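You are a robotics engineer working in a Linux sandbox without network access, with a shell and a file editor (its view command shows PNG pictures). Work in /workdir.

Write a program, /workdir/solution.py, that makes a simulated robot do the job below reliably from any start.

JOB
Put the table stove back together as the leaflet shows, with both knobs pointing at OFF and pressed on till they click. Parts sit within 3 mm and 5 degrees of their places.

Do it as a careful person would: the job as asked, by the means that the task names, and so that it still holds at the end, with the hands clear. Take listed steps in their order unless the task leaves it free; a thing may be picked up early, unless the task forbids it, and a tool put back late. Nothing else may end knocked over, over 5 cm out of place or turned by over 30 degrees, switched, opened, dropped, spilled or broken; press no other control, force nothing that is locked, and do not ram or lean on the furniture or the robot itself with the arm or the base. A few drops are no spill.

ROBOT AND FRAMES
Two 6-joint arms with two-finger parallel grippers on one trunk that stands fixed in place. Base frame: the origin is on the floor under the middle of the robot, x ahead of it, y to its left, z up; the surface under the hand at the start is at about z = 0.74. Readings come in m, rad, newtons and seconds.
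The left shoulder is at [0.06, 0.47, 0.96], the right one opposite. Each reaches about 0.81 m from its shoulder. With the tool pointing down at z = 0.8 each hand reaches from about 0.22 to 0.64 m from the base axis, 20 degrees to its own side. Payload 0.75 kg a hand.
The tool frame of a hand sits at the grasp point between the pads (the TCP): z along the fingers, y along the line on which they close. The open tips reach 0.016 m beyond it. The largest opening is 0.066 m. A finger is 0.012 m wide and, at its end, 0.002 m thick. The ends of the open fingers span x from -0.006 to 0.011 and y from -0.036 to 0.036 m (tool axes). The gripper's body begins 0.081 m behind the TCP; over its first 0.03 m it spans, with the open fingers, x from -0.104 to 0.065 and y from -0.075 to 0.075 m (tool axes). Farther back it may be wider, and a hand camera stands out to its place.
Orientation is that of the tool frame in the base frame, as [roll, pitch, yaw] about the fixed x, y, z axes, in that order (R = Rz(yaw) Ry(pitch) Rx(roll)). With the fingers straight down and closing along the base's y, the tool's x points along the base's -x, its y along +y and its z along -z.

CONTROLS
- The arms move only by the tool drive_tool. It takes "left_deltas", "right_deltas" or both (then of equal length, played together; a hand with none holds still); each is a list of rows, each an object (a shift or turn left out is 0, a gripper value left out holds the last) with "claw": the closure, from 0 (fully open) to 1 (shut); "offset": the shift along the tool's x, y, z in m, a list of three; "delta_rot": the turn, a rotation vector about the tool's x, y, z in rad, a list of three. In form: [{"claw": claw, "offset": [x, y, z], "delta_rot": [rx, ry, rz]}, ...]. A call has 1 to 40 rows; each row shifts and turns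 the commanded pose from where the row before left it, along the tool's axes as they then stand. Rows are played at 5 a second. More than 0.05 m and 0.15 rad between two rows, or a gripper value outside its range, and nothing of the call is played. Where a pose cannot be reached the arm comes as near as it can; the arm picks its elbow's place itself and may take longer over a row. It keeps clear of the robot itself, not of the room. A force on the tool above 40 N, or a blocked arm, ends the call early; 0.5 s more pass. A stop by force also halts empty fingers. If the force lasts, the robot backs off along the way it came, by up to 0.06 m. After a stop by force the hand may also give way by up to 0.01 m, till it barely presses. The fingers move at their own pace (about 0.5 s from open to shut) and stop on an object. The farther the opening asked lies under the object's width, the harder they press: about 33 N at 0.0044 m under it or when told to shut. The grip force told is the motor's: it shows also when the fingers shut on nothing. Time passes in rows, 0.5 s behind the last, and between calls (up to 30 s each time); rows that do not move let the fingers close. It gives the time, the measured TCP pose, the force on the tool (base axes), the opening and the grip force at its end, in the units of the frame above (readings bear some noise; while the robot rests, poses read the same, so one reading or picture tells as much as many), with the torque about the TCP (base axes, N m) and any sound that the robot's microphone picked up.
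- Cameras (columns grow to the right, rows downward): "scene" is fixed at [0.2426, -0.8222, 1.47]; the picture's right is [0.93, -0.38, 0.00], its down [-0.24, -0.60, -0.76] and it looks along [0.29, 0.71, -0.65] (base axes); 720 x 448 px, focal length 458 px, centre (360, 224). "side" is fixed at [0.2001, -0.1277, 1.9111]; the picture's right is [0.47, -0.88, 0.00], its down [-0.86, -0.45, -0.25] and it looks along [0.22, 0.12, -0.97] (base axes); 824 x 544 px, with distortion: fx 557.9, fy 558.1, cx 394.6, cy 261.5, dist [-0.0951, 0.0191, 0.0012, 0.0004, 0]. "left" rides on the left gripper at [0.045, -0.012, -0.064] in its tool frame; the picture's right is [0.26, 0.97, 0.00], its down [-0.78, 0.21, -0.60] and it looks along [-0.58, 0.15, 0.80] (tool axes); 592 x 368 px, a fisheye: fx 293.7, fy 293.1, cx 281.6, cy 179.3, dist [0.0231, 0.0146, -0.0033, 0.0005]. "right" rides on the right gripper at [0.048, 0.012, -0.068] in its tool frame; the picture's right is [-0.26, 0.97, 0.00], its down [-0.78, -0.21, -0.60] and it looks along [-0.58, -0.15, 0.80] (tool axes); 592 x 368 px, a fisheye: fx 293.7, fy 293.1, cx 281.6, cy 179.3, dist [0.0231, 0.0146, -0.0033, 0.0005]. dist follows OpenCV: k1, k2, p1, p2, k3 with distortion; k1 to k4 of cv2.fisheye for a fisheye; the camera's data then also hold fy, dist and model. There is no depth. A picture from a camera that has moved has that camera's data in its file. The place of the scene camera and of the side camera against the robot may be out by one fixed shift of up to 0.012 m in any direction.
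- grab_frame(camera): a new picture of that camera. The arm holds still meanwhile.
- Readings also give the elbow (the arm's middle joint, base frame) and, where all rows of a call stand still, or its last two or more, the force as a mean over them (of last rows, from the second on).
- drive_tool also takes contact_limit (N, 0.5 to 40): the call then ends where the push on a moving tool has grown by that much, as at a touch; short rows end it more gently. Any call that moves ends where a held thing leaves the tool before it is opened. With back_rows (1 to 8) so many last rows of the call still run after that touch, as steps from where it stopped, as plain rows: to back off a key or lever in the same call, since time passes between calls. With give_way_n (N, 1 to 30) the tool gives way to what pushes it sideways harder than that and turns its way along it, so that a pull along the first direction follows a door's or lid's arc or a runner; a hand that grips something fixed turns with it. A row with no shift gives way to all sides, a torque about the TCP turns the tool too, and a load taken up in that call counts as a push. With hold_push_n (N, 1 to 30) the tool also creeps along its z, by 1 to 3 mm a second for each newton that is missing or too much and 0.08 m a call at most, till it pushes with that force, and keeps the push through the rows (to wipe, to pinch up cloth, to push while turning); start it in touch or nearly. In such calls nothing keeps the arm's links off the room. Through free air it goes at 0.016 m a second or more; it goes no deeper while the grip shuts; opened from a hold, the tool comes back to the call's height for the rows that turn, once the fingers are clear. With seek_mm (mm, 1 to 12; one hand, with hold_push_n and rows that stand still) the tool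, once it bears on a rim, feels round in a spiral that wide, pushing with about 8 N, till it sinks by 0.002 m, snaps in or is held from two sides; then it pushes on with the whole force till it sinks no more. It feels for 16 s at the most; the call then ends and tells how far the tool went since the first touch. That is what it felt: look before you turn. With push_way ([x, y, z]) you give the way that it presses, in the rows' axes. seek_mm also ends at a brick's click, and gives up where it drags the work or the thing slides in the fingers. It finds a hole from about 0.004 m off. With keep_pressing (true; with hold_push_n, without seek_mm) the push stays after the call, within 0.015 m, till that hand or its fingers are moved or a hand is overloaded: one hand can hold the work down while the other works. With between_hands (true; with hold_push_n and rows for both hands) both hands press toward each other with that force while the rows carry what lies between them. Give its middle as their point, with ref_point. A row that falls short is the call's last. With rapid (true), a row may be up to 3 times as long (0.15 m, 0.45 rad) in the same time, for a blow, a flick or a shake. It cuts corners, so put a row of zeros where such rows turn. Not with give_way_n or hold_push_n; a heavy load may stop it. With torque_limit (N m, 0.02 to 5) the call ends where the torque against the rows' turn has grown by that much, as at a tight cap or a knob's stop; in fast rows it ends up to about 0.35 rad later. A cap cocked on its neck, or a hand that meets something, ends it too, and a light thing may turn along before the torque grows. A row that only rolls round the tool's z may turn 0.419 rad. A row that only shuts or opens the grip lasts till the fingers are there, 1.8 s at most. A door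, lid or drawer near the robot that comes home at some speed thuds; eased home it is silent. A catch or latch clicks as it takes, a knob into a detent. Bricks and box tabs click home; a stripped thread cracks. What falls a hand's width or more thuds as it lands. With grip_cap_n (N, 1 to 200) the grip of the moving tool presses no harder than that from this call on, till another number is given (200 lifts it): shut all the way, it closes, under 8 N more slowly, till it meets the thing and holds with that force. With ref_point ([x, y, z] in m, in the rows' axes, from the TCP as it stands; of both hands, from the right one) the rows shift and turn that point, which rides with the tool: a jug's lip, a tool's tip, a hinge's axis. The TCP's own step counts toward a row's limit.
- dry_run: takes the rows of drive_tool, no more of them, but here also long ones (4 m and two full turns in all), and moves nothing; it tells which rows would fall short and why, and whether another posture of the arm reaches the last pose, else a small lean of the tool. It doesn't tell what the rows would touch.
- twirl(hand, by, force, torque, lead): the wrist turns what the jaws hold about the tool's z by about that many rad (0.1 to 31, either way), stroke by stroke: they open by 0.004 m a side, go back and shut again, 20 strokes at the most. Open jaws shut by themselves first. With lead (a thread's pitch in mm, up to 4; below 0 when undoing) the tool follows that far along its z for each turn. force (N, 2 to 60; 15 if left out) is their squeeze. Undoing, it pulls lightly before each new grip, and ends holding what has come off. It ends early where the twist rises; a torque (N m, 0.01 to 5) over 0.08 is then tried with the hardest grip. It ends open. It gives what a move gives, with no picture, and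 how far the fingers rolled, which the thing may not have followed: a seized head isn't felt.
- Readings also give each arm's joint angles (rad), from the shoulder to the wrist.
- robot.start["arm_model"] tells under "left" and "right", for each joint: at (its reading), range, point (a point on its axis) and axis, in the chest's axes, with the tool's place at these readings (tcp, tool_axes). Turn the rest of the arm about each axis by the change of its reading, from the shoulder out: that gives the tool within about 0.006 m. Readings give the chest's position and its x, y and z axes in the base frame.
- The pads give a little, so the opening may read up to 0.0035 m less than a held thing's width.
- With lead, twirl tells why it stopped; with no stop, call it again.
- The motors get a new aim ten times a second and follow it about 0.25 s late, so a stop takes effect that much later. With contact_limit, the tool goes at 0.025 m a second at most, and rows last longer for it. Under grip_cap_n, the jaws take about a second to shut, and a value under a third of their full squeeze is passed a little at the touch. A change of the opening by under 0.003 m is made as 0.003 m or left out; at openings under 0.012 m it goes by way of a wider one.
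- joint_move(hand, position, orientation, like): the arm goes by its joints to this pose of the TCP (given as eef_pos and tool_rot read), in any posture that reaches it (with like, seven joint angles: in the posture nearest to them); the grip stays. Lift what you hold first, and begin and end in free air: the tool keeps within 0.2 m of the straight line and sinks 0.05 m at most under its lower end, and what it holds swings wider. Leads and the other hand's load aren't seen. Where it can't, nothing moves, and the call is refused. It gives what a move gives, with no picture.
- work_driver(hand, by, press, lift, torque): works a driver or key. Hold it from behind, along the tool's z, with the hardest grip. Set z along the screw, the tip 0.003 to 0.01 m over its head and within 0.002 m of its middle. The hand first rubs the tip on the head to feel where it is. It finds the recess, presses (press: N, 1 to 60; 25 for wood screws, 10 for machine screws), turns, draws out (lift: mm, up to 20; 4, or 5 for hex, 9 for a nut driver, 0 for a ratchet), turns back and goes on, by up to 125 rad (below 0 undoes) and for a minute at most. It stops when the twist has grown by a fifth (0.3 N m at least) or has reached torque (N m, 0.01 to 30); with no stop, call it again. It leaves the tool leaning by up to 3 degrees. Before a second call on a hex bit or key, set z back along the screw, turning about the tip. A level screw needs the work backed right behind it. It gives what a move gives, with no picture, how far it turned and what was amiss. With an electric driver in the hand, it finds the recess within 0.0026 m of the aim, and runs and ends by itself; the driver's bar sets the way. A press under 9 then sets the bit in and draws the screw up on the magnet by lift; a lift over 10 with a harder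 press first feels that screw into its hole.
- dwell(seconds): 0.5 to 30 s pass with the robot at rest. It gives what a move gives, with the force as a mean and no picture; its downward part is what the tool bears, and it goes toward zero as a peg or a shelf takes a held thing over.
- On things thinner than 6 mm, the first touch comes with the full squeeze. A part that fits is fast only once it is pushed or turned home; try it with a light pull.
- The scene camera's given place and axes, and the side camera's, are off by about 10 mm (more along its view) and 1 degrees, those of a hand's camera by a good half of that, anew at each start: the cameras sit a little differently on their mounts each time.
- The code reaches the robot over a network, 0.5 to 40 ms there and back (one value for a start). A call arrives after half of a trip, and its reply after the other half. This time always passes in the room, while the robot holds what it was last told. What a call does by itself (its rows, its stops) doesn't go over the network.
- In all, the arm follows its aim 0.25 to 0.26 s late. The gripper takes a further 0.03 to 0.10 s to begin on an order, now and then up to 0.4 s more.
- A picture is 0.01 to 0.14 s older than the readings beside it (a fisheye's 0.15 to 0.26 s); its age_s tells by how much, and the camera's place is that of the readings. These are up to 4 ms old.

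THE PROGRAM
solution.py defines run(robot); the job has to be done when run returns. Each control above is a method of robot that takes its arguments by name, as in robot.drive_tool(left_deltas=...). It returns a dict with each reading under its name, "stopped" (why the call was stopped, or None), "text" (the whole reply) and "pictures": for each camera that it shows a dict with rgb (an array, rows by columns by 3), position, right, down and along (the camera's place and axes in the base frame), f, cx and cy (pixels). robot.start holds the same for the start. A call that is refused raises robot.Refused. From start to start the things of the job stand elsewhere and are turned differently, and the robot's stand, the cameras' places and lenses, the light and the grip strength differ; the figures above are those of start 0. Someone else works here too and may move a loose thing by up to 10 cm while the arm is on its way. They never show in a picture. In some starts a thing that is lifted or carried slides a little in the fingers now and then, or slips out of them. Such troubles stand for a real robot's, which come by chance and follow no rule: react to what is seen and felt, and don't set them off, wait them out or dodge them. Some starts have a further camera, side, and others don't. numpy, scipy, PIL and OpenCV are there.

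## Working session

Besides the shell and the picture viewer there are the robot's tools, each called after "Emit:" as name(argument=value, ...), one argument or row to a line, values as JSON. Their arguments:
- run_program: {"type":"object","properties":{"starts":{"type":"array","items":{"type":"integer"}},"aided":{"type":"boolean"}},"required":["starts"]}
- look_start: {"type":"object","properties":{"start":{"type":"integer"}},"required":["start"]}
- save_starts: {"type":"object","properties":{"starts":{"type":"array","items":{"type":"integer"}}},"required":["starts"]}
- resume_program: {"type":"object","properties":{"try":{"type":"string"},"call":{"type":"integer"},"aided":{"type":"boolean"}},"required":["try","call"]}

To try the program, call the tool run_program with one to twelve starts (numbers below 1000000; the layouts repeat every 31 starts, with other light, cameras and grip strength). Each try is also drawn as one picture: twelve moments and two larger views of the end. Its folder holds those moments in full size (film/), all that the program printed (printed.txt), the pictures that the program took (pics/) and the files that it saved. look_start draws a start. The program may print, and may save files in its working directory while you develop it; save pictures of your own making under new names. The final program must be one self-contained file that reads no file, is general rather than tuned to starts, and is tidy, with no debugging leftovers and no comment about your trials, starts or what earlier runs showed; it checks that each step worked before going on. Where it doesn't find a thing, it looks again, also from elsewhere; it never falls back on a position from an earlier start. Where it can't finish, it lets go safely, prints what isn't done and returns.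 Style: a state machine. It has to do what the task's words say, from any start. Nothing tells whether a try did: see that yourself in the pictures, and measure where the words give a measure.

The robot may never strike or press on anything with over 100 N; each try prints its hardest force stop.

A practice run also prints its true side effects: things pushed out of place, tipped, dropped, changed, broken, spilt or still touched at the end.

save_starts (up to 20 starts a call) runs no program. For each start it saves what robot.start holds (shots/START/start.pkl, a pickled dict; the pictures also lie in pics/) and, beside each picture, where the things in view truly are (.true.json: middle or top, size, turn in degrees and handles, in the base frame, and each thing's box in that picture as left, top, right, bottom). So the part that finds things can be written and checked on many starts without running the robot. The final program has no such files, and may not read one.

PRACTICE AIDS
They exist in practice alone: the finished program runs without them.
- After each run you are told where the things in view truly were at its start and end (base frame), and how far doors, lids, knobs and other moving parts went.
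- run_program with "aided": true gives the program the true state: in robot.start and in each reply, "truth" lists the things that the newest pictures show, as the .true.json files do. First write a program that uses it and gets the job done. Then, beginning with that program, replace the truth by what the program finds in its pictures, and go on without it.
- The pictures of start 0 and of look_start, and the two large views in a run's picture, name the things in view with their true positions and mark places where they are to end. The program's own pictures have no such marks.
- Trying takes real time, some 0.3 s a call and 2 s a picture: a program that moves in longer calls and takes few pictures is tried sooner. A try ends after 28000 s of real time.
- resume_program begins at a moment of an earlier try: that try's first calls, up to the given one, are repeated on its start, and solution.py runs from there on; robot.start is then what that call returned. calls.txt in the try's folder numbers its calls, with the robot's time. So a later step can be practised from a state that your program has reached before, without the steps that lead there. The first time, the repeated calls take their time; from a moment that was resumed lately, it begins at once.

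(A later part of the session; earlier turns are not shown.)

View /tmp/a.png

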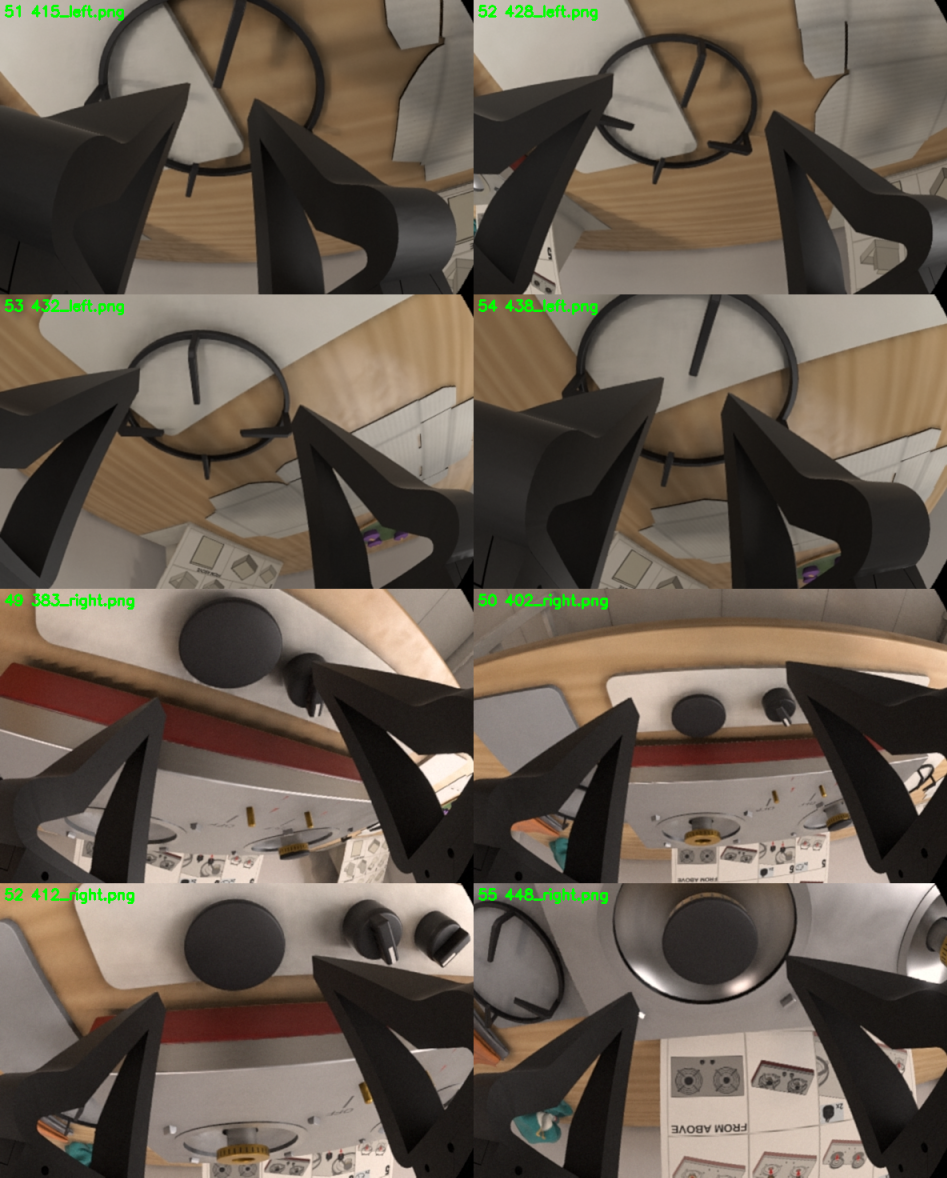

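Emit:
run_program(
  starts=[268,269,270,271,272,273,274,275,276,277,278,279],
)

```text
start 268: the program ran to its end; ended at 918 s after 600 calls; force stops 0; side effects: none; picture: runs/093_start268/film.png
truly, at the start (base frame, m): table stove middle [0.56, -0.1, 0.782], turned -90.0 degrees; drip bowl middle [0.418, 0.277, 0.757], turned -76.0 degrees; pan support middle [0.666, 0.384, 0.765], turned -152.0 degrees; small burner middle [0.385, 0.149, 0.764], turned 4.0 degrees; small burner cap middle [0.358, -0.009, 0.755], turned -91.0 degrees; drip bowl middle [0.359, -0.53, 0.757], turned -77.0 degrees; pan support middle [0.561, -0.442, 0.767], turned 92.0 degrees; large burner middle [0.364, -0.327, 0.76], turned 79.0 degrees; large burner cap middle [0.354, -0.189, 0.755], turned -91.0 degrees; stove knob middle [0.357, -0.068, 0.762], turned -126.0 degrees; stove knob middle [0.355, -0.13, 0.762], turned -56.0 degrees; narrow white board middle [0.356, -0.099, 0.744], turned -91.0 degrees
truly, at the end (base frame, m): table stove middle [0.56, -0.1, 0.782], turned -90.0 degrees; drip bowl middle [0.587, 0.021, 0.8], turned 15.0 degrees; pan support middle [0.585, 0.022, 0.827], turned 134.0 degrees; small burner middle [0.586, 0.022, 0.805], turned 37.0 degrees; small burner cap middle [0.586, 0.022, 0.826], turned -101.0 degrees; drip bowl middle [0.586, -0.221, 0.8], turned -150.0 degrees; pan support middle [0.586, -0.222, 0.827], turned 135.0 degrees; large burner middle [0.586, -0.221, 0.805], turned 57.0 degrees; large burner cap middle [0.586, -0.222, 0.826], turned -131.0 degrees; stove knob middle [0.464, -0.067, 0.824], turned -91.0 degrees; stove knob middle [0.464, -0.133, 0.824], turned -90.0 degrees; white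 cake box right front ear middle [0.411, 0.55, 0.741], turned to -0.0 degrees (shut 90.0, open 0.0); white cake box inner wall middle [0.358, 0.66, 0.741], turned to -0.0 degrees (shut 90.0, open 0.0); long grey board middle [0.51, -0.465, 0.744], turned -90.0 degrees; white cake box wall top middle [0.385, 0.66, 0.741], turned to -0.0 degrees (shut 90.0, open 0.0); white cake box front wall middle [0.412, 0.66, 0.741], turned to -0.0 degrees (shut 90.0, open 0.0)
truly, parts that move: white cake box right side turns from 90 (shut) to 0 (open) degrees: -0 at the start, -0 to -0 on the way, -0 at the end; white cake box right back ear turns from 90 (shut) to 0 (open) degrees: 0 at the start, 0 to 0 on the way, 0 at the end; white cake box right front ear turns from 90 (shut) to 0 (open) degrees: -0 at the start, -0 to -0 on the way, -0 at the end; white cake box inner wall turns from 90 (shut) to 0 (open) degrees: -0 at the start, -0 to -0 on the way, -0 at the end; white cake box wall top turns from 90 (shut) to 0 (open) degrees: -0 at the start, -0 to -0 on the way, -0 at the end; white cake box front wall turns from 90 (shut) to 0 (open) degrees: -0 at the start, -0 to -0 on the way, -0 at the end; white cake box right lid wing turns from 90 (shut) to 0 (open) degrees: 0 at the start, 0 to 0 on the way, 0 at the end

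start 269: the program ran to its end; ended at 853 s after 570 calls; force stops 0; side effects: none; picture: runs/093_start269/film.png
truly, at the start (base frame, m): table stove middle [0.56, 0.0, 0.782], turned -90.0 degrees; drip bowl middle [0.459, 0.364, 0.757], turned -85.0 degrees; pan support middle [0.678, 0.435, 0.765], turned 129.0 degrees; small burner middle [0.335, 0.236, 0.76], turned 128.0 degrees; small burner cap middle [0.363, 0.096, 0.755], turned -89.0 degrees; drip bowl middle [0.41, -0.365, 0.757], turned -90.0 degrees; pan support middle [0.598, -0.365, 0.767], turned -45.0 degrees; large burner middle [0.33, -0.176, 0.768], turned 2.0 degrees; large burner cap middle [0.366, -0.084, 0.755], turned -89.0 degrees; stove knob middle [0.364, 0.037, 0.762], turned -124.0 degrees; stove knob middle [0.365, -0.025, 0.762], turned -54.0 degrees; narrow white board middle [0.365, 0.006, 0.744], turned -89.0 degrees; long grey board middle [0.51, -0.365, 0.744], turned -90.0 degrees; long white board middle [0.527, 0.373, 0.744], turned -87.0 degrees
truly, at the end (base frame, m): table stove middle [0.56, 0.0, 0.782], turned -90.0 degrees; drip bowl middle [0.586, 0.124, 0.8], turned -27.0 degrees; pan support middle [0.585, 0.123, 0.827], turned 45.0 degrees; small burner middle [0.586, 0.122, 0.805], turned -171.0 degrees; small burner cap middle [0.586, 0.122, 0.826], turned -49.0 degrees; drip bowl middle [0.585, -0.122, 0.8], turned -115.0 degrees; pan support middle [0.585, -0.122, 0.827], turned -45.0 degrees; large burner middle [0.586, -0.122, 0.805], turned 31.0 degrees; large burner cap middle [0.586, -0.122, 0.826], turned -99.0 degrees; stove knob middle [0.464, 0.033, 0.824], turned -90.0 degrees; stove knob middle [0.464, -0.033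, 0.824], turned -90.0 degrees; white cake box right front ear middle [0.411, 0.649, 0.741], turned to -0.0 degrees (shut 90.0, open 0.0); long grey board middle [0.51, -0.365, 0.744], turned -90.0 degrees; long white board middle [0.527, 0.373, 0.744], turned -87.0 degrees; white cake box right side middle [0.518, 0.649, 0.741], turned to -0.0 degrees (shut 90.0, open 0.0); white cake box inner wall middle [0.358, 0.76, 0.741], turned to -0.0 degrees (shut 90.0, open 0.0)
truly, parts that move: white cake box right side turns from 90 (shut) to 0 (open) degrees: -0 at the start, -0 to -0 on the way, -0 at the end; white cake box right back ear turns from 90 (shut) to 0 (open) degrees: 0 at the start, 0 to 0 on the way, 0 at the end; white cake box right front ear turns from 90 (shut) to 0 (open) degrees: -0 at the start, -0 to -0 on the way, -0 at the end; white cake box inner wall turns from 90 (shut) to 0 (open) degrees: -0 at the start, -0 to -0 on the way, -0 at the end; white cake box right lid wing turns from 90 (shut) to 0 (open) degrees: 0 at the start, 0 to 0 on the way, 0 at the end

start 270: the program ran to its end; ended at 895 s after 573 calls; force stops 0; side effects: none; picture: runs/093_start270/film.png
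truly, at the start (base frame, m): table stove middle [0.51, 0.1, 0.782], turned -90.0 degrees; drip bowl middle [0.383, 0.531, 0.757], turned -36.0 degrees; pan support middle [0.598, 0.545, 0.766], turned -92.0 degrees; small burner middle [0.314, 0.291, 0.768], turned -119.0 degrees; small burner cap middle [0.304, 0.191, 0.755], turned -88.0 degrees; drip bowl middle [0.328, -0.333, 0.757], turned -145.0 degrees; pan support middle [0.59, -0.242, 0.767], turned 93.0 degrees; large burner middle [0.317, -0.143, 0.765], turned -53.0 degrees; large burner cap middle [0.311, 0.011, 0.755], turned -88.0 degrees; stove knob middle [0.306, 0.132, 0.762], turned -123.0 degrees; stove knob middle [0.309, 0.07, 0.762], turned -53.0 degrees; narrow white board middle [0.307, 0.101, 0.744], turned -88.0 degrees; long grey board middle [0.466, -0.258, 0.744], turned -90.0 degrees; long white board middle [0.478, 0.476, 0.744], turned -92.0 degrees
truly, at the end (base frame, m): table stove middle [0.51, 0.1, 0.782], turned -90.0 degrees; drip bowl middle [0.536, 0.222, 0.8], turned -126.0 degrees; pan support middle [0.536, 0.222, 0.827], turned -134.0 degrees; small burner middle [0.536, 0.222, 0.805], turned -158.0 degrees; small burner cap middle [0.535, 0.223, 0.826], turned -118.0 degrees; drip bowl middle [0.535, -0.022, 0.8], turned 95.0 degrees; pan support middle [0.536, -0.023, 0.827], turned 135.0 degrees; large burner middle [0.536, -0.022, 0.805], turned 55.0 degrees; large burner cap middle [0.536, -0.022, 0.826], turned -117.0 degrees; stove knob middle [0.414, 0.133, 0.824], turned -90.0 degrees; stove knob middle [0.414, 0.067, 0.824], turned -89.0 degrees; long white board middle [0.48, 0.475, 0.744], turned -91.0 degrees; long grey board middle [0.467, -0.258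, 0.744], turned -90.0 degrees; folded orange t-shirt middle [0.605, -0.475, 0.771], turned -89.0 degrees; white cake box right front ear middle [0.361, 0.749, 0.741], turned to -0.0 degrees (shut 90.0, open 0.0); folded grey t-shirt middle [0.615, -0.471, 0.75], turned -91.0 degrees
truly, parts that move: white cake box right side turns from 90 (shut) to 0 (open) degrees: -0 at the start, -0 to -0 on the way, -0 at the end; white cake box right back ear turns from 90 (shut) to 0 (open) degrees: 0 at the start, 0 to 0 on the way, 0 at the end; white cake box right front ear turns from 90 (shut) to 0 (open) degrees: -0 at the start, -0 to -0 on the way, -0 at the end; white cake box right lid wing turns from 90 (shut) to 0 (open) degrees: 0 at the start, 0 to 0 on the way, 0 at the end

start 271: the program ran to its end; ended at 866 s after 565 calls; force stops 0; side effects: none; picture: runs/093_start271/film.png
truly, at the start (base frame, m): table stove middle [0.56, 0.05, 0.782], turned -90.0 degrees; drip bowl middle [0.38, 0.441, 0.757], turned -179.0 degrees; pan support middle [0.681, 0.473, 0.766], turned 156.0 degrees; small burner middle [0.307, 0.238, 0.764], turned 87.0 degrees; small burner cap middle [0.342, 0.154, 0.755], turned -13.0 degrees; drip bowl middle [0.41, -0.315, 0.757], turned -90.0 degrees; pan support middle [0.598, -0.315, 0.767], turned -45.0 degrees; large burner middle [0.363, -0.192, 0.765], turned -116.0 degrees; large burner cap middle [0.365, -0.04, 0.755], turned -90.0 degrees; stove knob middle [0.365, 0.081, 0.762], turned -125.0 degrees; stove knob middle [0.365, 0.019, 0.762], turned -55.0 degrees; narrow white board middle [0.365, 0.05, 0.744], turned -90.0 degrees; long grey board middle [0.51, -0.315, 0.744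], turned -90.0 degrees; long white board middle [0.52, 0.453, 0.744], turned -94.0 degrees
truly, at the end (base frame, m): table stove middle [0.56, 0.05, 0.782], turned -90.0 degrees; drip bowl middle [0.586, 0.171, 0.8], turned -81.0 degrees; pan support middle [0.585, 0.172, 0.827], turned 135.0 degrees; small burner middle [0.586, 0.172, 0.805], turned -166.0 degrees; small burner cap middle [0.585, 0.172, 0.826], turned 37.0 degrees; drip bowl middle [0.585, -0.072, 0.8], turned -35.0 degrees; pan support middle [0.585, -0.072, 0.827], turned -45.0 degrees; large burner middle [0.586, -0.072, 0.805], turned 23.0 degrees; large burner cap middle [0.585, -0.072, 0.826], turned -80.0 degrees; stove knob middle [0.464, 0.083, 0.824], turned -90.0 degrees; stove knob middle [0.464, 0.017, 0.824], turned -90.0 degrees; long white board middle [0.52, 0.453, 0.744], turned -94.0 degrees; long grey board middle [0.51, -0.315, 0.744], turned -90.0 degrees; white cake box right front ear middle [0.411, 0.699, 0.741], turned to -0.0 degrees (shut 90.0, open 0.0); white cake box right side middle [0.518, 0.699, 0.741], turned to -0.0 degrees (shut 90.0, open 0.0); folded orange t-shirt middle [0.655, -0.525, 0.771], turned -89.0 degrees
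truly, parts that move: white cake box right side turns from 90 (shut) to 0 (open) degrees: -0 at the start, -0 to -0 on the way, -0 at the end; white cake box right back ear turns from 90 (shut) to 0 (open) degrees: 0 at the start, 0 to 0 on the way, 0 at the end; white cake box right front ear turns from 90 (shut) to 0 (open) degrees: -0 at the start, -0 to -0 on the way, -0 at the end; white cake box inner wall turns from 90 (shut) to 0 (open) degrees: -0 at the start, -0 to -0 on the way, -0 at the end; white cake box right lid wing turns from 90 (shut) to 0 (open) degrees: 0 at the start, 0 to 0 on the way, 0 at the end; white cake box front wall turns from 90 (shut) to 0 (open) degrees: -0 at the start, -0 to -0 on the way, -0 at the end
left small burner: stopped in row 6 (left hand): the held thing left the tool; the commanded pose is now the measured one

start 272: the program ran to its end; ended at 919 s after 621 calls; force stops 0; side effects: none; picture: runs/093_start272/film.png
truly, at the start (base frame, m): table stove middle [0.51, -0.05, 0.782], turned -90.0 degrees; drip bowl middle [0.39, 0.338, 0.757], turned -85.0 degrees; pan support middle [0.618, 0.371, 0.767], turned -7.0 degrees; small burner middle [0.289, 0.146, 0.768], turned 53.0 degrees; small burner cap middle [0.315, 0.04, 0.755], turned -90.0 degrees; drip bowl middle [0.36, -0.415, 0.757], turned -90.0 degrees; pan support middle [0.548, -0.415, 0.767], turned -45.0 degrees; large burner middle [0.288, -0.247, 0.768], turned -14.0 degrees; large burner cap middle [0.315, -0.14, 0.755], turned -90.0 degrees; stove knob middle [0.315, -0.019, 0.762], turned -125.0 degrees; stove knob middle [0.315, -0.081, 0.762], turned -55.0 degrees; narrow white board middle [0.315, -0.05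, 0.744], turned -90.0 degrees; long grey board middle [0.46, -0.415, 0.744], turned -90.0 degrees; long white board middle [0.49, 0.346, 0.744], turned -85.0 degrees
truly, at the end (base frame, m): table stove middle [0.51, -0.05, 0.782], turned -90.0 degrees; drip bowl middle [0.535, 0.073, 0.8], turned 115.0 degrees; pan support middle [0.536, 0.071, 0.827], turned -45.0 degrees; small burner middle [0.535, 0.072, 0.805], turned 113.0 degrees; small burner cap middle [0.535, 0.072, 0.826], turned -61.0 degrees; drip bowl middle [0.537, -0.171, 0.8], turned -115.0 degrees; pan support middle [0.537, -0.172, 0.827], turned -44.0 degrees; large burner middle [0.536, -0.172, 0.805], turned 15.0 degrees; large burner cap middle [0.535, -0.172, 0.826], turned -61.0 degrees; stove knob middle [0.414, -0.017, 0.824], turned -91.0 degrees; stove knob middle [0.414, -0.083, 0.824], turned -90.0 degrees; white cake box right front ear middle [0.361, 0.599, 0.741], turned to -0.0 degrees (shut 90.0, open 0.0); long grey board middle [0.46, -0.415, 0.744], turned -90.0 degrees; white cake box right side middle [0.468, 0.599, 0.741], turned to -0.0 degrees (shut 90.0, open 0.0); long white board middle [0.49, 0.346, 0.744], turned -85.0 degrees; white cake box inner wall middle [0.308, 0.71, 0.741], turned to -0.0 degrees (shut 90.0, open 0.0)
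truly, parts that move: white cake box right side turns from 90 (shut) to 0 (open) degrees: -0 at the start, -0 to -0 on the way, -0 at the end; white cake box right front ear turns from 90 (shut) to 0 (open) degrees: -0 at the start, -0 to -0 on the way, -0 at the end; white cake box inner wall turns from 90 (shut) to 0 (open) degrees: -0 at the start, -0 to -0 on the way, -0 at the end; white cake box right back ear turns from 90 (shut) to 0 (open) degrees: 0 at the start, 0 to 0 on the way, 0 at the end; white cake box right lid wing turns from 90 (shut) to 0 (open) degrees: 0 at the start, 0 to 0 on the way, 0 at the end

start 273: the program ran to its end; ended at 846 s after 561 calls; force stops 0; side effects: none; picture: runs/093_start273/film.png
truly, at the start (base frame, m): table stove middle [0.56, 0.0, 0.782], turned -90.0 degrees; drip bowl middle [0.416, 0.39, 0.757], turned -93.0 degrees; pan support middle [0.668, 0.444, 0.765], turned 17.0 degrees; small burner middle [0.346, 0.153, 0.768], turned 5.0 degrees; small burner cap middle [0.365, 0.09, 0.755], turned -90.0 degrees; drip bowl middle [0.359, -0.434, 0.757], turned 168.0 degrees; pan support middle [0.598, -0.365, 0.767], turned -45.0 degrees; large burner middle [0.338, -0.238, 0.764], turned -180.0 degrees; large burner cap middle [0.356, -0.11, 0.755], turned 1.0 degrees; stove knob middle [0.365, 0.031, 0.762], turned -125.0 degrees; stove knob middle [0.365, -0.031, 0.762], turned -55.0 degrees; narrow white board middle [0.365, 0.0, 0.744], turned -90.0 degrees; long white board middle [0.516, 0.384, 0.744], turned -93.0 degrees; long grey board middle [0.51, -0.365, 0.744], turned -90.0 degrees
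truly, at the end (base frame, m): table stove middle [0.56, 0.0, 0.782], turned -90.0 degrees; drip bowl middle [0.586, 0.121, 0.8], turned -34.0 degrees; pan support middle [0.586, 0.121, 0.827], turned -45.0 degrees; small burner middle [0.586, 0.122, 0.805], turned -25.0 degrees; small burner cap middle [0.586, 0.121, 0.826], turned -71.0 degrees; drip bowl middle [0.585, -0.122, 0.8], turned -25.0 degrees; pan support middle [0.585, -0.122, 0.827], turned -45.0 degrees; large burner middle [0.586, -0.122, 0.805], turned -58.0 degrees; large burner cap middle [0.585, -0.123, 0.826], turned 11.0 degrees; stove knob middle [0.464, 0.033, 0.824], turned -90.0 degrees; stove knob middle [0.464, -0.033, 0.824], turned -90.0 degrees; white cake box right front ear middle [0.411, 0.649, 0.741], turned to -0.0 degrees (shut 90.0, open 0.0); long white board middle [0.516, 0.384, 0.744], turned -93.0 degrees; long grey board middle [0.51, -0.365, 0.744], turned -90.0 degrees; white cake box right side middle [0.518, 0.649, 0.741], turned to -0.0 degrees (shut 90.0, open 0.0); white cake box inner wall middle [0.358, 0.76, 0.741], turned to -0.0 degrees (shut 90.0, open 0.0)
truly, parts that move: white cake box right side turns from 90 (shut) to 0 (open) degrees: -0 at the start, -0 to -0 on the way, -0 at the end; white cake box right back ear turns from 90 (shut) to 0 (open) degrees: 0 at the start, 0 to 0 on the way, 0 at the end; white cake box right front ear turns from 90 (shut) to 0 (open) degrees: -0 at the start, -0 to -0 on the way, -0 at the end; white cake box inner wall turns from 90 (shut) to 0 (open) degrees: -0 at the start, -0 to -0 on the way, -0 at the end; white cake box front wall turns from 90 (shut) to 0 (open) degrees: -0 at the start, -0 to -0 on the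 way, -0 at the end; white cake box right lid wing turns from 90 (shut) to 0 (open) degrees: 0 at the start, 0 to 0 on the way, 0 at the end

start 274: the program ran to its end; ended at 822 s after 536 calls; force stops 0; side effects: none; picture: runs/093_start274/film.png
truly, at the start (base frame, m): table stove middle [0.51, 0.0, 0.782], turned -90.0 degrees; drip bowl middle [0.347, 0.43, 0.757], turned -171.0 degrees; pan support middle [0.64, 0.412, 0.767], turned 50.0 degrees; small burner middle [0.308, 0.247, 0.762], turned -168.0 degrees; small burner cap middle [0.316, 0.093, 0.755], turned -93.0 degrees; drip bowl middle [0.36, -0.365, 0.757], turned -90.0 degrees; pan support middle [0.548, -0.365, 0.767], turned -45.0 degrees; large burner middle [0.323, -0.24, 0.76], turned -161.0 degrees; large burner cap middle [0.295, -0.138, 0.755], turned -172.0 degrees; stove knob middle [0.313, 0.034, 0.762], turned -128.0 degrees; stove knob middle [0.31, -0.028, 0.762], turned -58.0 degrees; narrow white board middle [0.311, 0.003, 0.744], turned -93.0 degrees; long grey board middle [0.46, -0.365, 0.744], turned -90.0 degrees; long white board middle [0.48, 0.389, 0.744], turned -84.0 degrees
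truly, at the end (base frame, m): table stove middle [0.51, 0.0, 0.782], turned -90.0 degrees; drip bowl middle [0.536, 0.124, 0.8], turned -124.0 degrees; pan support middle [0.535, 0.123, 0.827], turned 45.0 degrees; small burner middle [0.536, 0.122, 0.805], turned 86.0 degrees; small burner cap middle [0.536, 0.122, 0.826], turned -54.0 degrees; drip bowl middle [0.536, -0.122, 0.8], turned -115.0 degrees; pan support middle [0.536, -0.122, 0.827], turned -45.0 degrees; large burner middle [0.536, -0.122, 0.805], turned 171.0 degrees; large burner cap middle [0.535, -0.122, 0.826], turned 117.0 degrees; stove knob middle [0.414, 0.033, 0.824], turned -90.0 degrees; stove knob middle [0.414, -0.033, 0.824], turned -90.0 degrees; long grey board middle [0.46, -0.365, 0.744], turned -90.0 degrees; white cake box right front ear middle [0.361, 0.65, 0.741], turned to -0.0 degrees (shut 90.0, open 0.0); long white board middle [0.48, 0.389, 0.744], turned -84.0 degrees; white cake box right side middle [0.468, 0.65, 0.741], turned to -0.0 degrees (shut 90.0, open 0.0); white cake box inner wall middle [0.308, 0.76, 0.741], turned to -0.0 degrees (shut 90.0, open 0.0)
truly, parts that move: white cake box right side turns from 90 (shut) to 0 (open) degrees: -0 at the start, -0 to -0 on the way, -0 at the end; white cake box right back ear turns from 90 (shut) to 0 (open) degrees: 0 at the start, 0 to 0 on the way, 0 at the end; white cake box right front ear turns from 90 (shut) to 0 (open) degrees: -0 at the start, -0 to -0 on the way, -0 at the end; white cake box inner wall turns from 90 (shut) to 0 (open) degrees: -0 at the start, -0 to -0 on the way, -0 at the end; white cake box wall top turns from 90 (shut) to 0 (open) degrees: -0 at the start, -0 to -0 on the way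, -0 at the end; white cake box right lid wing turns from 90 (shut) to 0 (open) degrees: 0 at the start, 0 to 0 on the way, 0 at the end; white cake box back wall turns from 90 (shut) to 0 (open) degrees: 0 at the start, 0 to 0 on the way, 0 at the end

start 275: the program ran to its end; ended at 869 s after 582 calls; force stops 0; side effects: none; picture: runs/093_start275/film.png
truly, at the start (base frame, m): table stove middle [0.56, 0.0, 0.782], turned -90.0 degrees; drip bowl middle [0.387, 0.397, 0.757], turned -91.0 degrees; pan support middle [0.65, 0.383, 0.767], turned -179.0 degrees; small burner middle [0.379, 0.247, 0.76], turned -8.0 degrees; small burner cap middle [0.363, 0.087, 0.755], turned -92.0 degrees; drip bowl middle [0.378, -0.435, 0.757], turned 176.0 degrees; pan support middle [0.598, -0.365, 0.767], turned -45.0 degrees; large burner middle [0.368, -0.19, 0.768], turned 155.0 degrees; large burner cap middle [0.357, -0.093, 0.755], turned -92.0 degrees; stove knob middle [0.361, 0.028, 0.762], turned -127.0 degrees; stove knob middle [0.359, -0.034, 0.762], turned -57.0 degrees; narrow white board middle [0.36, -0.003, 0.744], turned -92.0 degrees; long grey board middle [0.51, -0.365, 0.744], turned -90.0 degrees; long white board middle [0.487, 0.395, 0.744], turned -91.0 degrees
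truly, at the end (base frame, m): table stove middle [0.56, 0.0, 0.782], turned -90.0 degrees; drip bowl middle [0.585, 0.121, 0.8], turned 4.0 degrees; pan support middle [0.586, 0.122, 0.827], turned 135.0 degrees; small burner middle [0.586, 0.123, 0.805], turned -55.0 degrees; small burner cap middle [0.586, 0.123, 0.826], turned -72.0 degrees; drip bowl middle [0.586, -0.122, 0.8], turned 93.0 degrees; pan support middle [0.586, -0.121, 0.827], turned -45.0 degrees; large burner middle [0.586, -0.122, 0.805], turned 115.0 degrees; large burner cap middle [0.585, -0.122, 0.826], turned -122.0 degrees; stove knob middle [0.464, 0.033, 0.824], turned -90.0 degrees; stove knob middle [0.464, -0.033, 0.824], turned -90.0 degrees; long white board middle [0.487, 0.395, 0.744], turned -91.0 degrees; white cake box right front ear middle [0.411, 0.65, 0.741], turned to -0.0 degrees (shut 90.0, open 0.0); long grey board middle [0.51, -0.365, 0.744], turned -90.0 degrees; white cake box right side middle [0.518, 0.65, 0.741], turned to -0.0 degrees (shut 90.0, open 0.0); white cake box inner wall middle [0.358, 0.76, 0.741], turned to -0.0 degrees (shut 90.0, open 0.0)
truly, parts that move: white cake box right side turns from 90 (shut) to 0 (open) degrees: -0 at the start, -0 to -0 on the way, -0 at the end; white cake box right back ear turns from 90 (shut) to 0 (open) degrees: 0 at the start, 0 to 0 on the way, 0 at the end; white cake box right front ear turns from 90 (shut) to 0 (open) degrees: -0 at the start, -0 to -0 on the way, -0 at the end; white cake box inner wall turns from 90 (shut) to 0 (open) degrees: -0 at the start, -0 to -0 on the way, -0 at the end; white cake box front wall turns from 90 (shut) to 0 (open) degrees: -0 at the start, -0 to -0 on the way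, -0 at the end; white cake box right lid wing turns from 90 (shut) to 0 (open) degrees: 0 at the start, 0 to 0 on the way, 0 at the end

start 276: the program ran to its end; ended at 863 s after 572 calls; force stops 0; side effects: none; picture: runs/093_start276/film.png
truly, at the start (base frame, m): table stove middle [0.51, 0.05, 0.782], turned -90.0 degrees; drip bowl middle [0.351, 0.448, 0.757], turned 88.0 degrees; pan support middle [0.61, 0.497, 0.767], turned 97.0 degrees; small burner middle [0.296, 0.205, 0.768], turned -118.0 degrees; small burner cap middle [0.315, 0.134, 0.755], turned -88.0 degrees; drip bowl middle [0.36, -0.315, 0.757], turned -90.0 degrees; pan support middle [0.548, -0.315, 0.767], turned -45.0 degrees; large burner middle [0.297, -0.142, 0.768], turned 138.0 degrees; large burner cap middle [0.321, -0.046, 0.755], turned -88.0 degrees; stove knob middle [0.317, 0.075, 0.762], turned -123.0 degrees; stove knob middle [0.319, 0.013, 0.762], turned -53.0 degrees; narrow white board middle [0.318, 0.044, 0.744], turned -88.0 degrees; long white board middle [0.48, 0.448, 0.744], turned -77.0 degrees; long grey board middle [0.46, -0.315, 0.744], turned -90.0 degrees
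truly, at the end (base frame, m): table stove middle [0.51, 0.05, 0.782], turned -90.0 degrees; drip bowl middle [0.535, 0.172, 0.8], turned -65.0 degrees; pan support middle [0.535, 0.172, 0.827], turned 45.0 degrees; small burner middle [0.536, 0.172, 0.805], turned -68.0 degrees; small burner cap middle [0.536, 0.172, 0.826], turned -47.0 degrees; drip bowl middle [0.536, -0.071, 0.8], turned -115.0 degrees; pan support middle [0.535, -0.073, 0.827], turned -45.0 degrees; large burner middle [0.536, -0.072, 0.805], turned 84.0 degrees; large burner cap middle [0.535, -0.072, 0.826], turned -88.0 degrees; stove knob middle [0.414, 0.083, 0.824], turned -90.0 degrees; stove knob middle [0.414, 0.017, 0.824], turned -90.0 degrees; long white board middle [0.48, 0.448, 0.744], turned -77.0 degrees; long grey board middle [0.46, -0.315, 0.744], turned -90.0 degrees; white cake box right front ear middle [0.361, 0.699, 0.741], turned to -0.0 degrees (shut 90.0, open 0.0); white cake box right side middle [0.468, 0.699, 0.741], turned to -0.0 degrees (shut 90.0, open 0.0); folded orange t-shirt middle [0.605, -0.525, 0.771], turned -89.0 degrees
truly, parts that move: white cake box right side turns from 90 (shut) to 0 (open) degrees: -0 at the start, -0 to -0 on the way, -0 at the end; white cake box right front ear turns from 90 (shut) to 0 (open) degrees: -0 at the start, -0 to -0 on the way, -0 at the end; white cake box inner wall turns from 90 (shut) to 0 (open) degrees: -0 at the start, -0 to -0 on the way, -0 at the end; white cake box right back ear turns from 90 (shut) to 0 (open) degrees: 0 at the start, 0 to 0 on the way, 0 at the end; white cake box right lid wing turns from 90 (shut) to 0 (open) degrees: 0 at the start, 0 to 0 on the way, 0 at the end

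start 277: the program ran to its end; ended at 1180 s after 750 calls; force stops 0; side effects: none; picture: runs/093_start277/film.png
truly, at the start (base frame, m): table stove middle [0.56, 0.0, 0.782], turned -90.0 degrees; drip bowl middle [0.393, 0.376, 0.757], turned -94.0 degrees; pan support middle [0.7, 0.396, 0.765], turned 99.0 degrees; small burner middle [0.321, 0.253, 0.76], turned 58.0 degrees; small burner cap middle [0.362, 0.116, 0.755], turned -117.0 degrees; drip bowl middle [0.362, -0.371, 0.757], turned 11.0 degrees; pan support middle [0.598, -0.365, 0.767], turned -45.0 degrees; large burner middle [0.366, -0.226, 0.76], turned 165.0 degrees; large burner cap middle [0.367, -0.142, 0.755], turned 0.0 degrees; stove knob middle [0.364, 0.033, 0.762], turned -128.0 degrees; stove knob middle [0.361, -0.028, 0.762], turned -58.0 degrees; narrow white board middle [0.362, 0.003, 0.744], turned -93.0 degrees; long white board middle [0.528, 0.369, 0.744], turned -91.0 degrees; long grey board middle [0.51, -0.365, 0.744], turned -90.0 degrees
truly, at the end (base frame, m): table stove middle [0.56, 0.0, 0.782], turned -90.0 degrees; drip bowl middle [0.585, 0.123, 0.8], turned 0.0 degrees; pan support middle [0.585, 0.123, 0.827], turned 45.0 degrees; small burner middle [0.585, 0.122, 0.805], turned -138.0 degrees; small burner cap middle [0.585, 0.122, 0.826], turned -137.0 degrees; drip bowl middle [0.586, -0.123, 0.8], turned -34.0 degrees; pan support middle [0.585, -0.122, 0.827], turned -46.0 degrees; large burner middle [0.586, -0.122, 0.805], turned 106.0 degrees; large burner cap middle [0.585, -0.121, 0.826], turned 20.0 degrees; stove knob middle [0.464, 0.033, 0.824], turned -90.0 degrees; stove knob middle [0.464, -0.033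, 0.824], turned -90.0 degrees; white cake box right front ear middle [0.411, 0.65, 0.741], turned to -0.0 degrees (shut 90.0, open 0.0); long grey board middle [0.51, -0.367, 0.744], turned -90.0 degrees; long white board middle [0.529, 0.368, 0.744], turned -91.0 degrees; white cake box right side middle [0.518, 0.65, 0.741], turned to -0.0 degrees (shut 90.0, open 0.0); white cake box inner wall middle [0.358, 0.76, 0.741], turned to -0.0 degrees (shut 90.0, open 0.0)
truly, parts that move: white cake box right side turns from 90 (shut) to 0 (open) degrees: -0 at the start, -0 to -0 on the way, -0 at the end; white cake box right front ear turns from 90 (shut) to 0 (open) degrees: -0 at the start, -0 to -0 on the way, -0 at the end; white cake box inner wall turns from 90 (shut) to 0 (open) degrees: -0 at the start, -0 to -0 on the way, -0 at the end; white cake box right back ear turns from 90 (shut) to 0 (open) degrees: 0 at the start, 0 to 0 on the way, 0 at the end; white cake box right lid wing turns from 90 (shut) to 0 (open) degrees: 0 at the start, 0 to 0 on the way, 0 at the end
left pan support: stopped in row 3 (left hand): the held thing left the tool; the commanded pose is now the measured one
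right pan support: stopped in row 9 (right hand): the held thing left the tool; the commanded pose is now the measured one

start 278: the program ran to its end; ended at 799 s after 531 calls; force stops 0; side effects: none; picture: runs/093_start278/film.png
truly, at the start (base frame, m): table stove middle [0.56, 0.0, 0.782], turned -90.0 degrees; drip bowl middle [0.426, 0.478, 0.757], turned -78.0 degrees; pan support middle [0.664, 0.397, 0.767], turned 85.0 degrees; small burner middle [0.372, 0.205, 0.768], turned -167.0 degrees; small burner cap middle [0.368, 0.086, 0.755], turned -91.0 degrees; drip bowl middle [0.41, -0.365, 0.757], turned -90.0 degrees; pan support middle [0.598, -0.365, 0.767], turned -45.0 degrees; large burner middle [0.331, -0.201, 0.768], turned -52.0 degrees; large burner cap middle [0.365, -0.094, 0.755], turned -91.0 degrees; stove knob middle [0.367, 0.027, 0.762], turned -126.0 degrees; stove knob middle [0.366, -0.035, 0.762], turned -56.0 degrees; narrow white board middle [0.366, -0.004, 0.744], turned -91.0 degrees; long white board middle [0.5, 0.394, 0.744], turned -84.0 degrees
truly, at the end (base frame, m): table stove middle [0.56, 0.0, 0.782], turned -90.0 degrees; drip bowl middle [0.586, 0.122, 0.8], turned 25.0 degrees; pan support middle [0.586, 0.121, 0.827], turned 45.0 degrees; small burner middle [0.586, 0.122, 0.805], turned 154.0 degrees; small burner cap middle [0.585, 0.122, 0.826], turned -71.0 degrees; drip bowl middle [0.586, -0.121, 0.8], turned -114.0 degrees; pan support middle [0.586, -0.122, 0.827], turned -45.0 degrees; large burner middle [0.586, -0.122, 0.805], turned -12.0 degrees; large burner cap middle [0.585, -0.123, 0.826], turned -110.0 degrees; stove knob middle [0.464, 0.033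, 0.824], turned -90.0 degrees; stove knob middle [0.464, -0.033, 0.824], turned -89.0 degrees; white cake box right front ear middle [0.411, 0.649, 0.741], turned to -0.0 degrees (shut 90.0, open 0.0); long white board middle [0.5, 0.394, 0.744], turned -84.0 degrees; long grey board middle [0.51, -0.365, 0.744], turned -90.0 degrees; white cake box right side middle [0.518, 0.649, 0.741], turned to -0.0 degrees (shut 90.0, open 0.0); white cake box inner wall middle [0.358, 0.76, 0.741], turned to -0.0 degrees (shut 90.0, open 0.0)
truly, parts that move: white cake box right side turns from 90 (shut) to 0 (open) degrees: -0 at the start, -0 to -0 on the way, -0 at the end; white cake box right back ear turns from 90 (shut) to 0 (open) degrees: 0 at the start, 0 to 0 on the way, 0 at the end; white cake box right front ear turns from 90 (shut) to 0 (open) degrees: -0 at the start, -0 to -0 on the way, -0 at the end; white cake box inner wall turns from 90 (shut) to 0 (open) degrees: -0 at the start, -0 to -0 on the way, -0 at the end; white cake box right lid wing turns from 90 (shut) to 0 (open) degrees: 0 at the start, 0 to 0 on the way, 0 at the end

start 279: the program ran to its end; ended at 923 s after 612 calls; force stops 0; side effects: none; picture: runs/093_start279/film.png
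truly, at the start (base frame, m): table stove middle [0.51, 0.0, 0.782], turned -90.0 degrees; drip bowl middle [0.346, 0.429, 0.757], turned 95.0 degrees; pan support middle [0.583, 0.42, 0.767], turned 115.0 degrees; small burner middle [0.328, 0.196, 0.768], turned -175.0 degrees; small burner cap middle [0.281, 0.108, 0.755], turned -98.0 degrees; drip bowl middle [0.37, -0.42, 0.757], turned 103.0 degrees; pan support middle [0.645, -0.341, 0.767], turned -179.0 degrees; large burner middle [0.308, -0.199, 0.768], turned -23.0 degrees; large burner cap middle [0.315, -0.09, 0.755], turned -90.0 degrees; stove knob middle [0.315, 0.031, 0.762], turned -125.0 degrees; stove knob middle [0.315, -0.031, 0.762], turned -55.0 degrees; narrow white board middle [0.315, 0.0, 0.744], turned -90.0 degrees; long grey board middle [0.488, -0.358, 0.744], turned -90.0 degrees; long white board middle [0.462, 0.403, 0.744], turned -97.0 degrees
truly, at the end (base frame, m): table stove middle [0.51, 0.0, 0.782], turned -90.0 degrees; drip bowl middle [0.535, 0.123, 0.8], turned 145.0 degrees; pan support middle [0.535, 0.123, 0.827], turned 45.0 degrees; small burner middle [0.536, 0.122, 0.805], turned -145.0 degrees; small burner cap middle [0.536, 0.122, 0.826], turned -7.0 degrees; drip bowl middle [0.536, -0.123, 0.8], turned 5.0 degrees; pan support middle [0.536, -0.122, 0.827], turned -135.0 degrees; large burner middle [0.536, -0.121, 0.805], turned -63.0 degrees; large burner cap middle [0.536, -0.122, 0.826], turned -120.0 degrees; stove knob middle [0.414, 0.033, 0.824], turned -90.0 degrees; stove knob middle [0.414, -0.033, 0.824], turned -89.0 degrees; long white board middle [0.462, 0.403, 0.744], turned -97.0 degrees; white cake box right front ear middle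 [0.361, 0.65, 0.741], turned to -0.0 degrees (shut 90.0, open 0.0); long grey board middle [0.488, -0.358, 0.744], turned -90.0 degrees; white cake box right side middle [0.468, 0.65, 0.741], turned to -0.0 degrees (shut 90.0, open 0.0); white cake box inner wall middle [0.308, 0.76, 0.741], turned to -0.0 degrees (shut 90.0, open 0.0)
truly, parts that move: white cake box right side turns from 90 (shut) to 0 (open) degrees: -0 at the start, -0 to -0 on the way, -0 at the end; white cake box right front ear turns from 90 (shut) to 0 (open) degrees: -0 at the start, -0 to -0 on the way, -0 at the end; white cake box inner wall turns from 90 (shut) to 0 (open) degrees: -0 at the start, -0 to -0 on the way, -0 at the end; white cake box right back ear turns from 90 (shut) to 0 (open) degrees: 0 at the start, 0 to 0 on the way, 0 at the end; white cake box wall top turns from 90 (shut) to 0 (open) degrees: -0 at the start, -0 to -0 on the way, -0 at the end; white cake box right lid wing turns from 90 (shut) to 0 (open) degrees: 0 at the start, 0 to 0 on the way, 0 at the end
```

```bash
cd /workdir; cmp solution.py runs/093_start279/solution.py && cmp solution.py dev/good_092/solution.py && echo "solution.py = tested file"; python -m py_compile solution.py && echo compiles; echo "debug/file-reading lines: $(grep -c 'note(\|keep(\|#dbg\|open(\|pickle\|truth' solution.py)"; echo "long lines: $(awk 'length>120' solution.py | wc -l)"; grep -n '^import\|^from' solution.py; for d in runs/092_* runs/093_*; do [ -s $d/printed.txt ] && { echo "== $d"; cut -c1-110 $d/printed.txt; }; done
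```

```text
solution.py = tested file
compiles
debug/file-reading lines: 1
long lines: 0
15:import itertools
16:import math
18:import cv2
19:import numpy as np
20:from scipy.spatial.transform import Rotation
== runs/092_start257
left pan support: the fingers met something
== runs/092_start265
right large cap: stopped in row 6 (right hand): the held thing left the tool; the commanded pose is now the me
== runs/093_start271
left small burner: stopped in row 6 (left hand): the held thing left the tool; the commanded pose is now the m
== runs/093_start277
left pan support: stopped in row 3 (left hand): the held thing left the tool; the commanded pose is now the me
right pan support: stopped in row 9 (right hand): the held thing left the tool; the commanded pose is now the 
```

View /workdir/runs/093_start277/film.png

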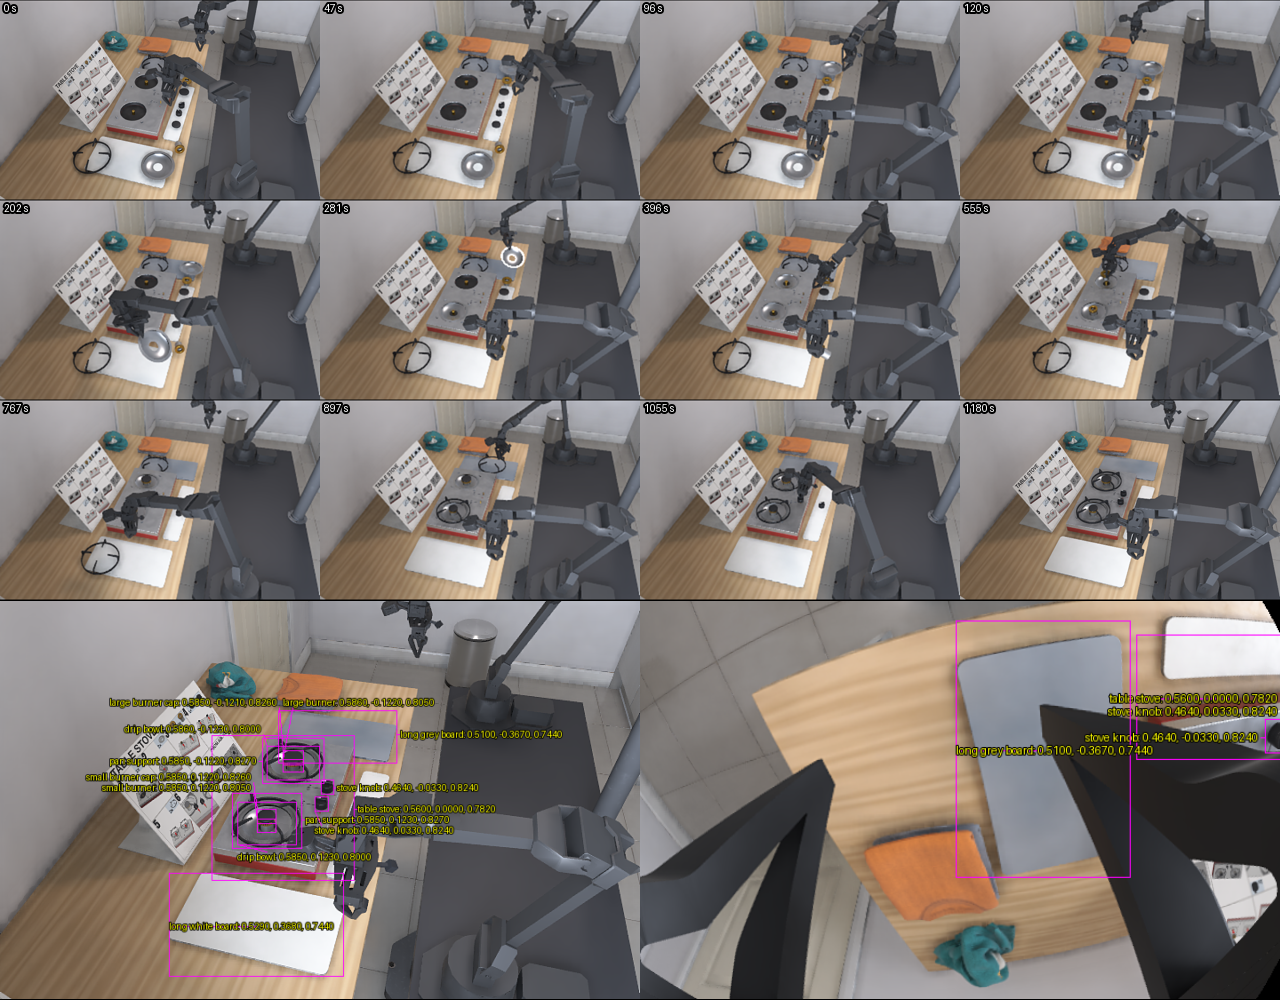

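```bash
cd /workdir; grep -n -B2 -A2 'note(\|keep(\|#dbg\|open(\|pickle\|truth' solution.py
```

```text
407-    """Moves a place until the shape's outline lies on edges in the views.
408-
409:    shift and turn tell how far the truth may be from the prior, along and about the room's axes."""
410-    prior = place if prior is None else prior
411-    to_room = np.kron(np.eye(2), prior[:3, :3])
```

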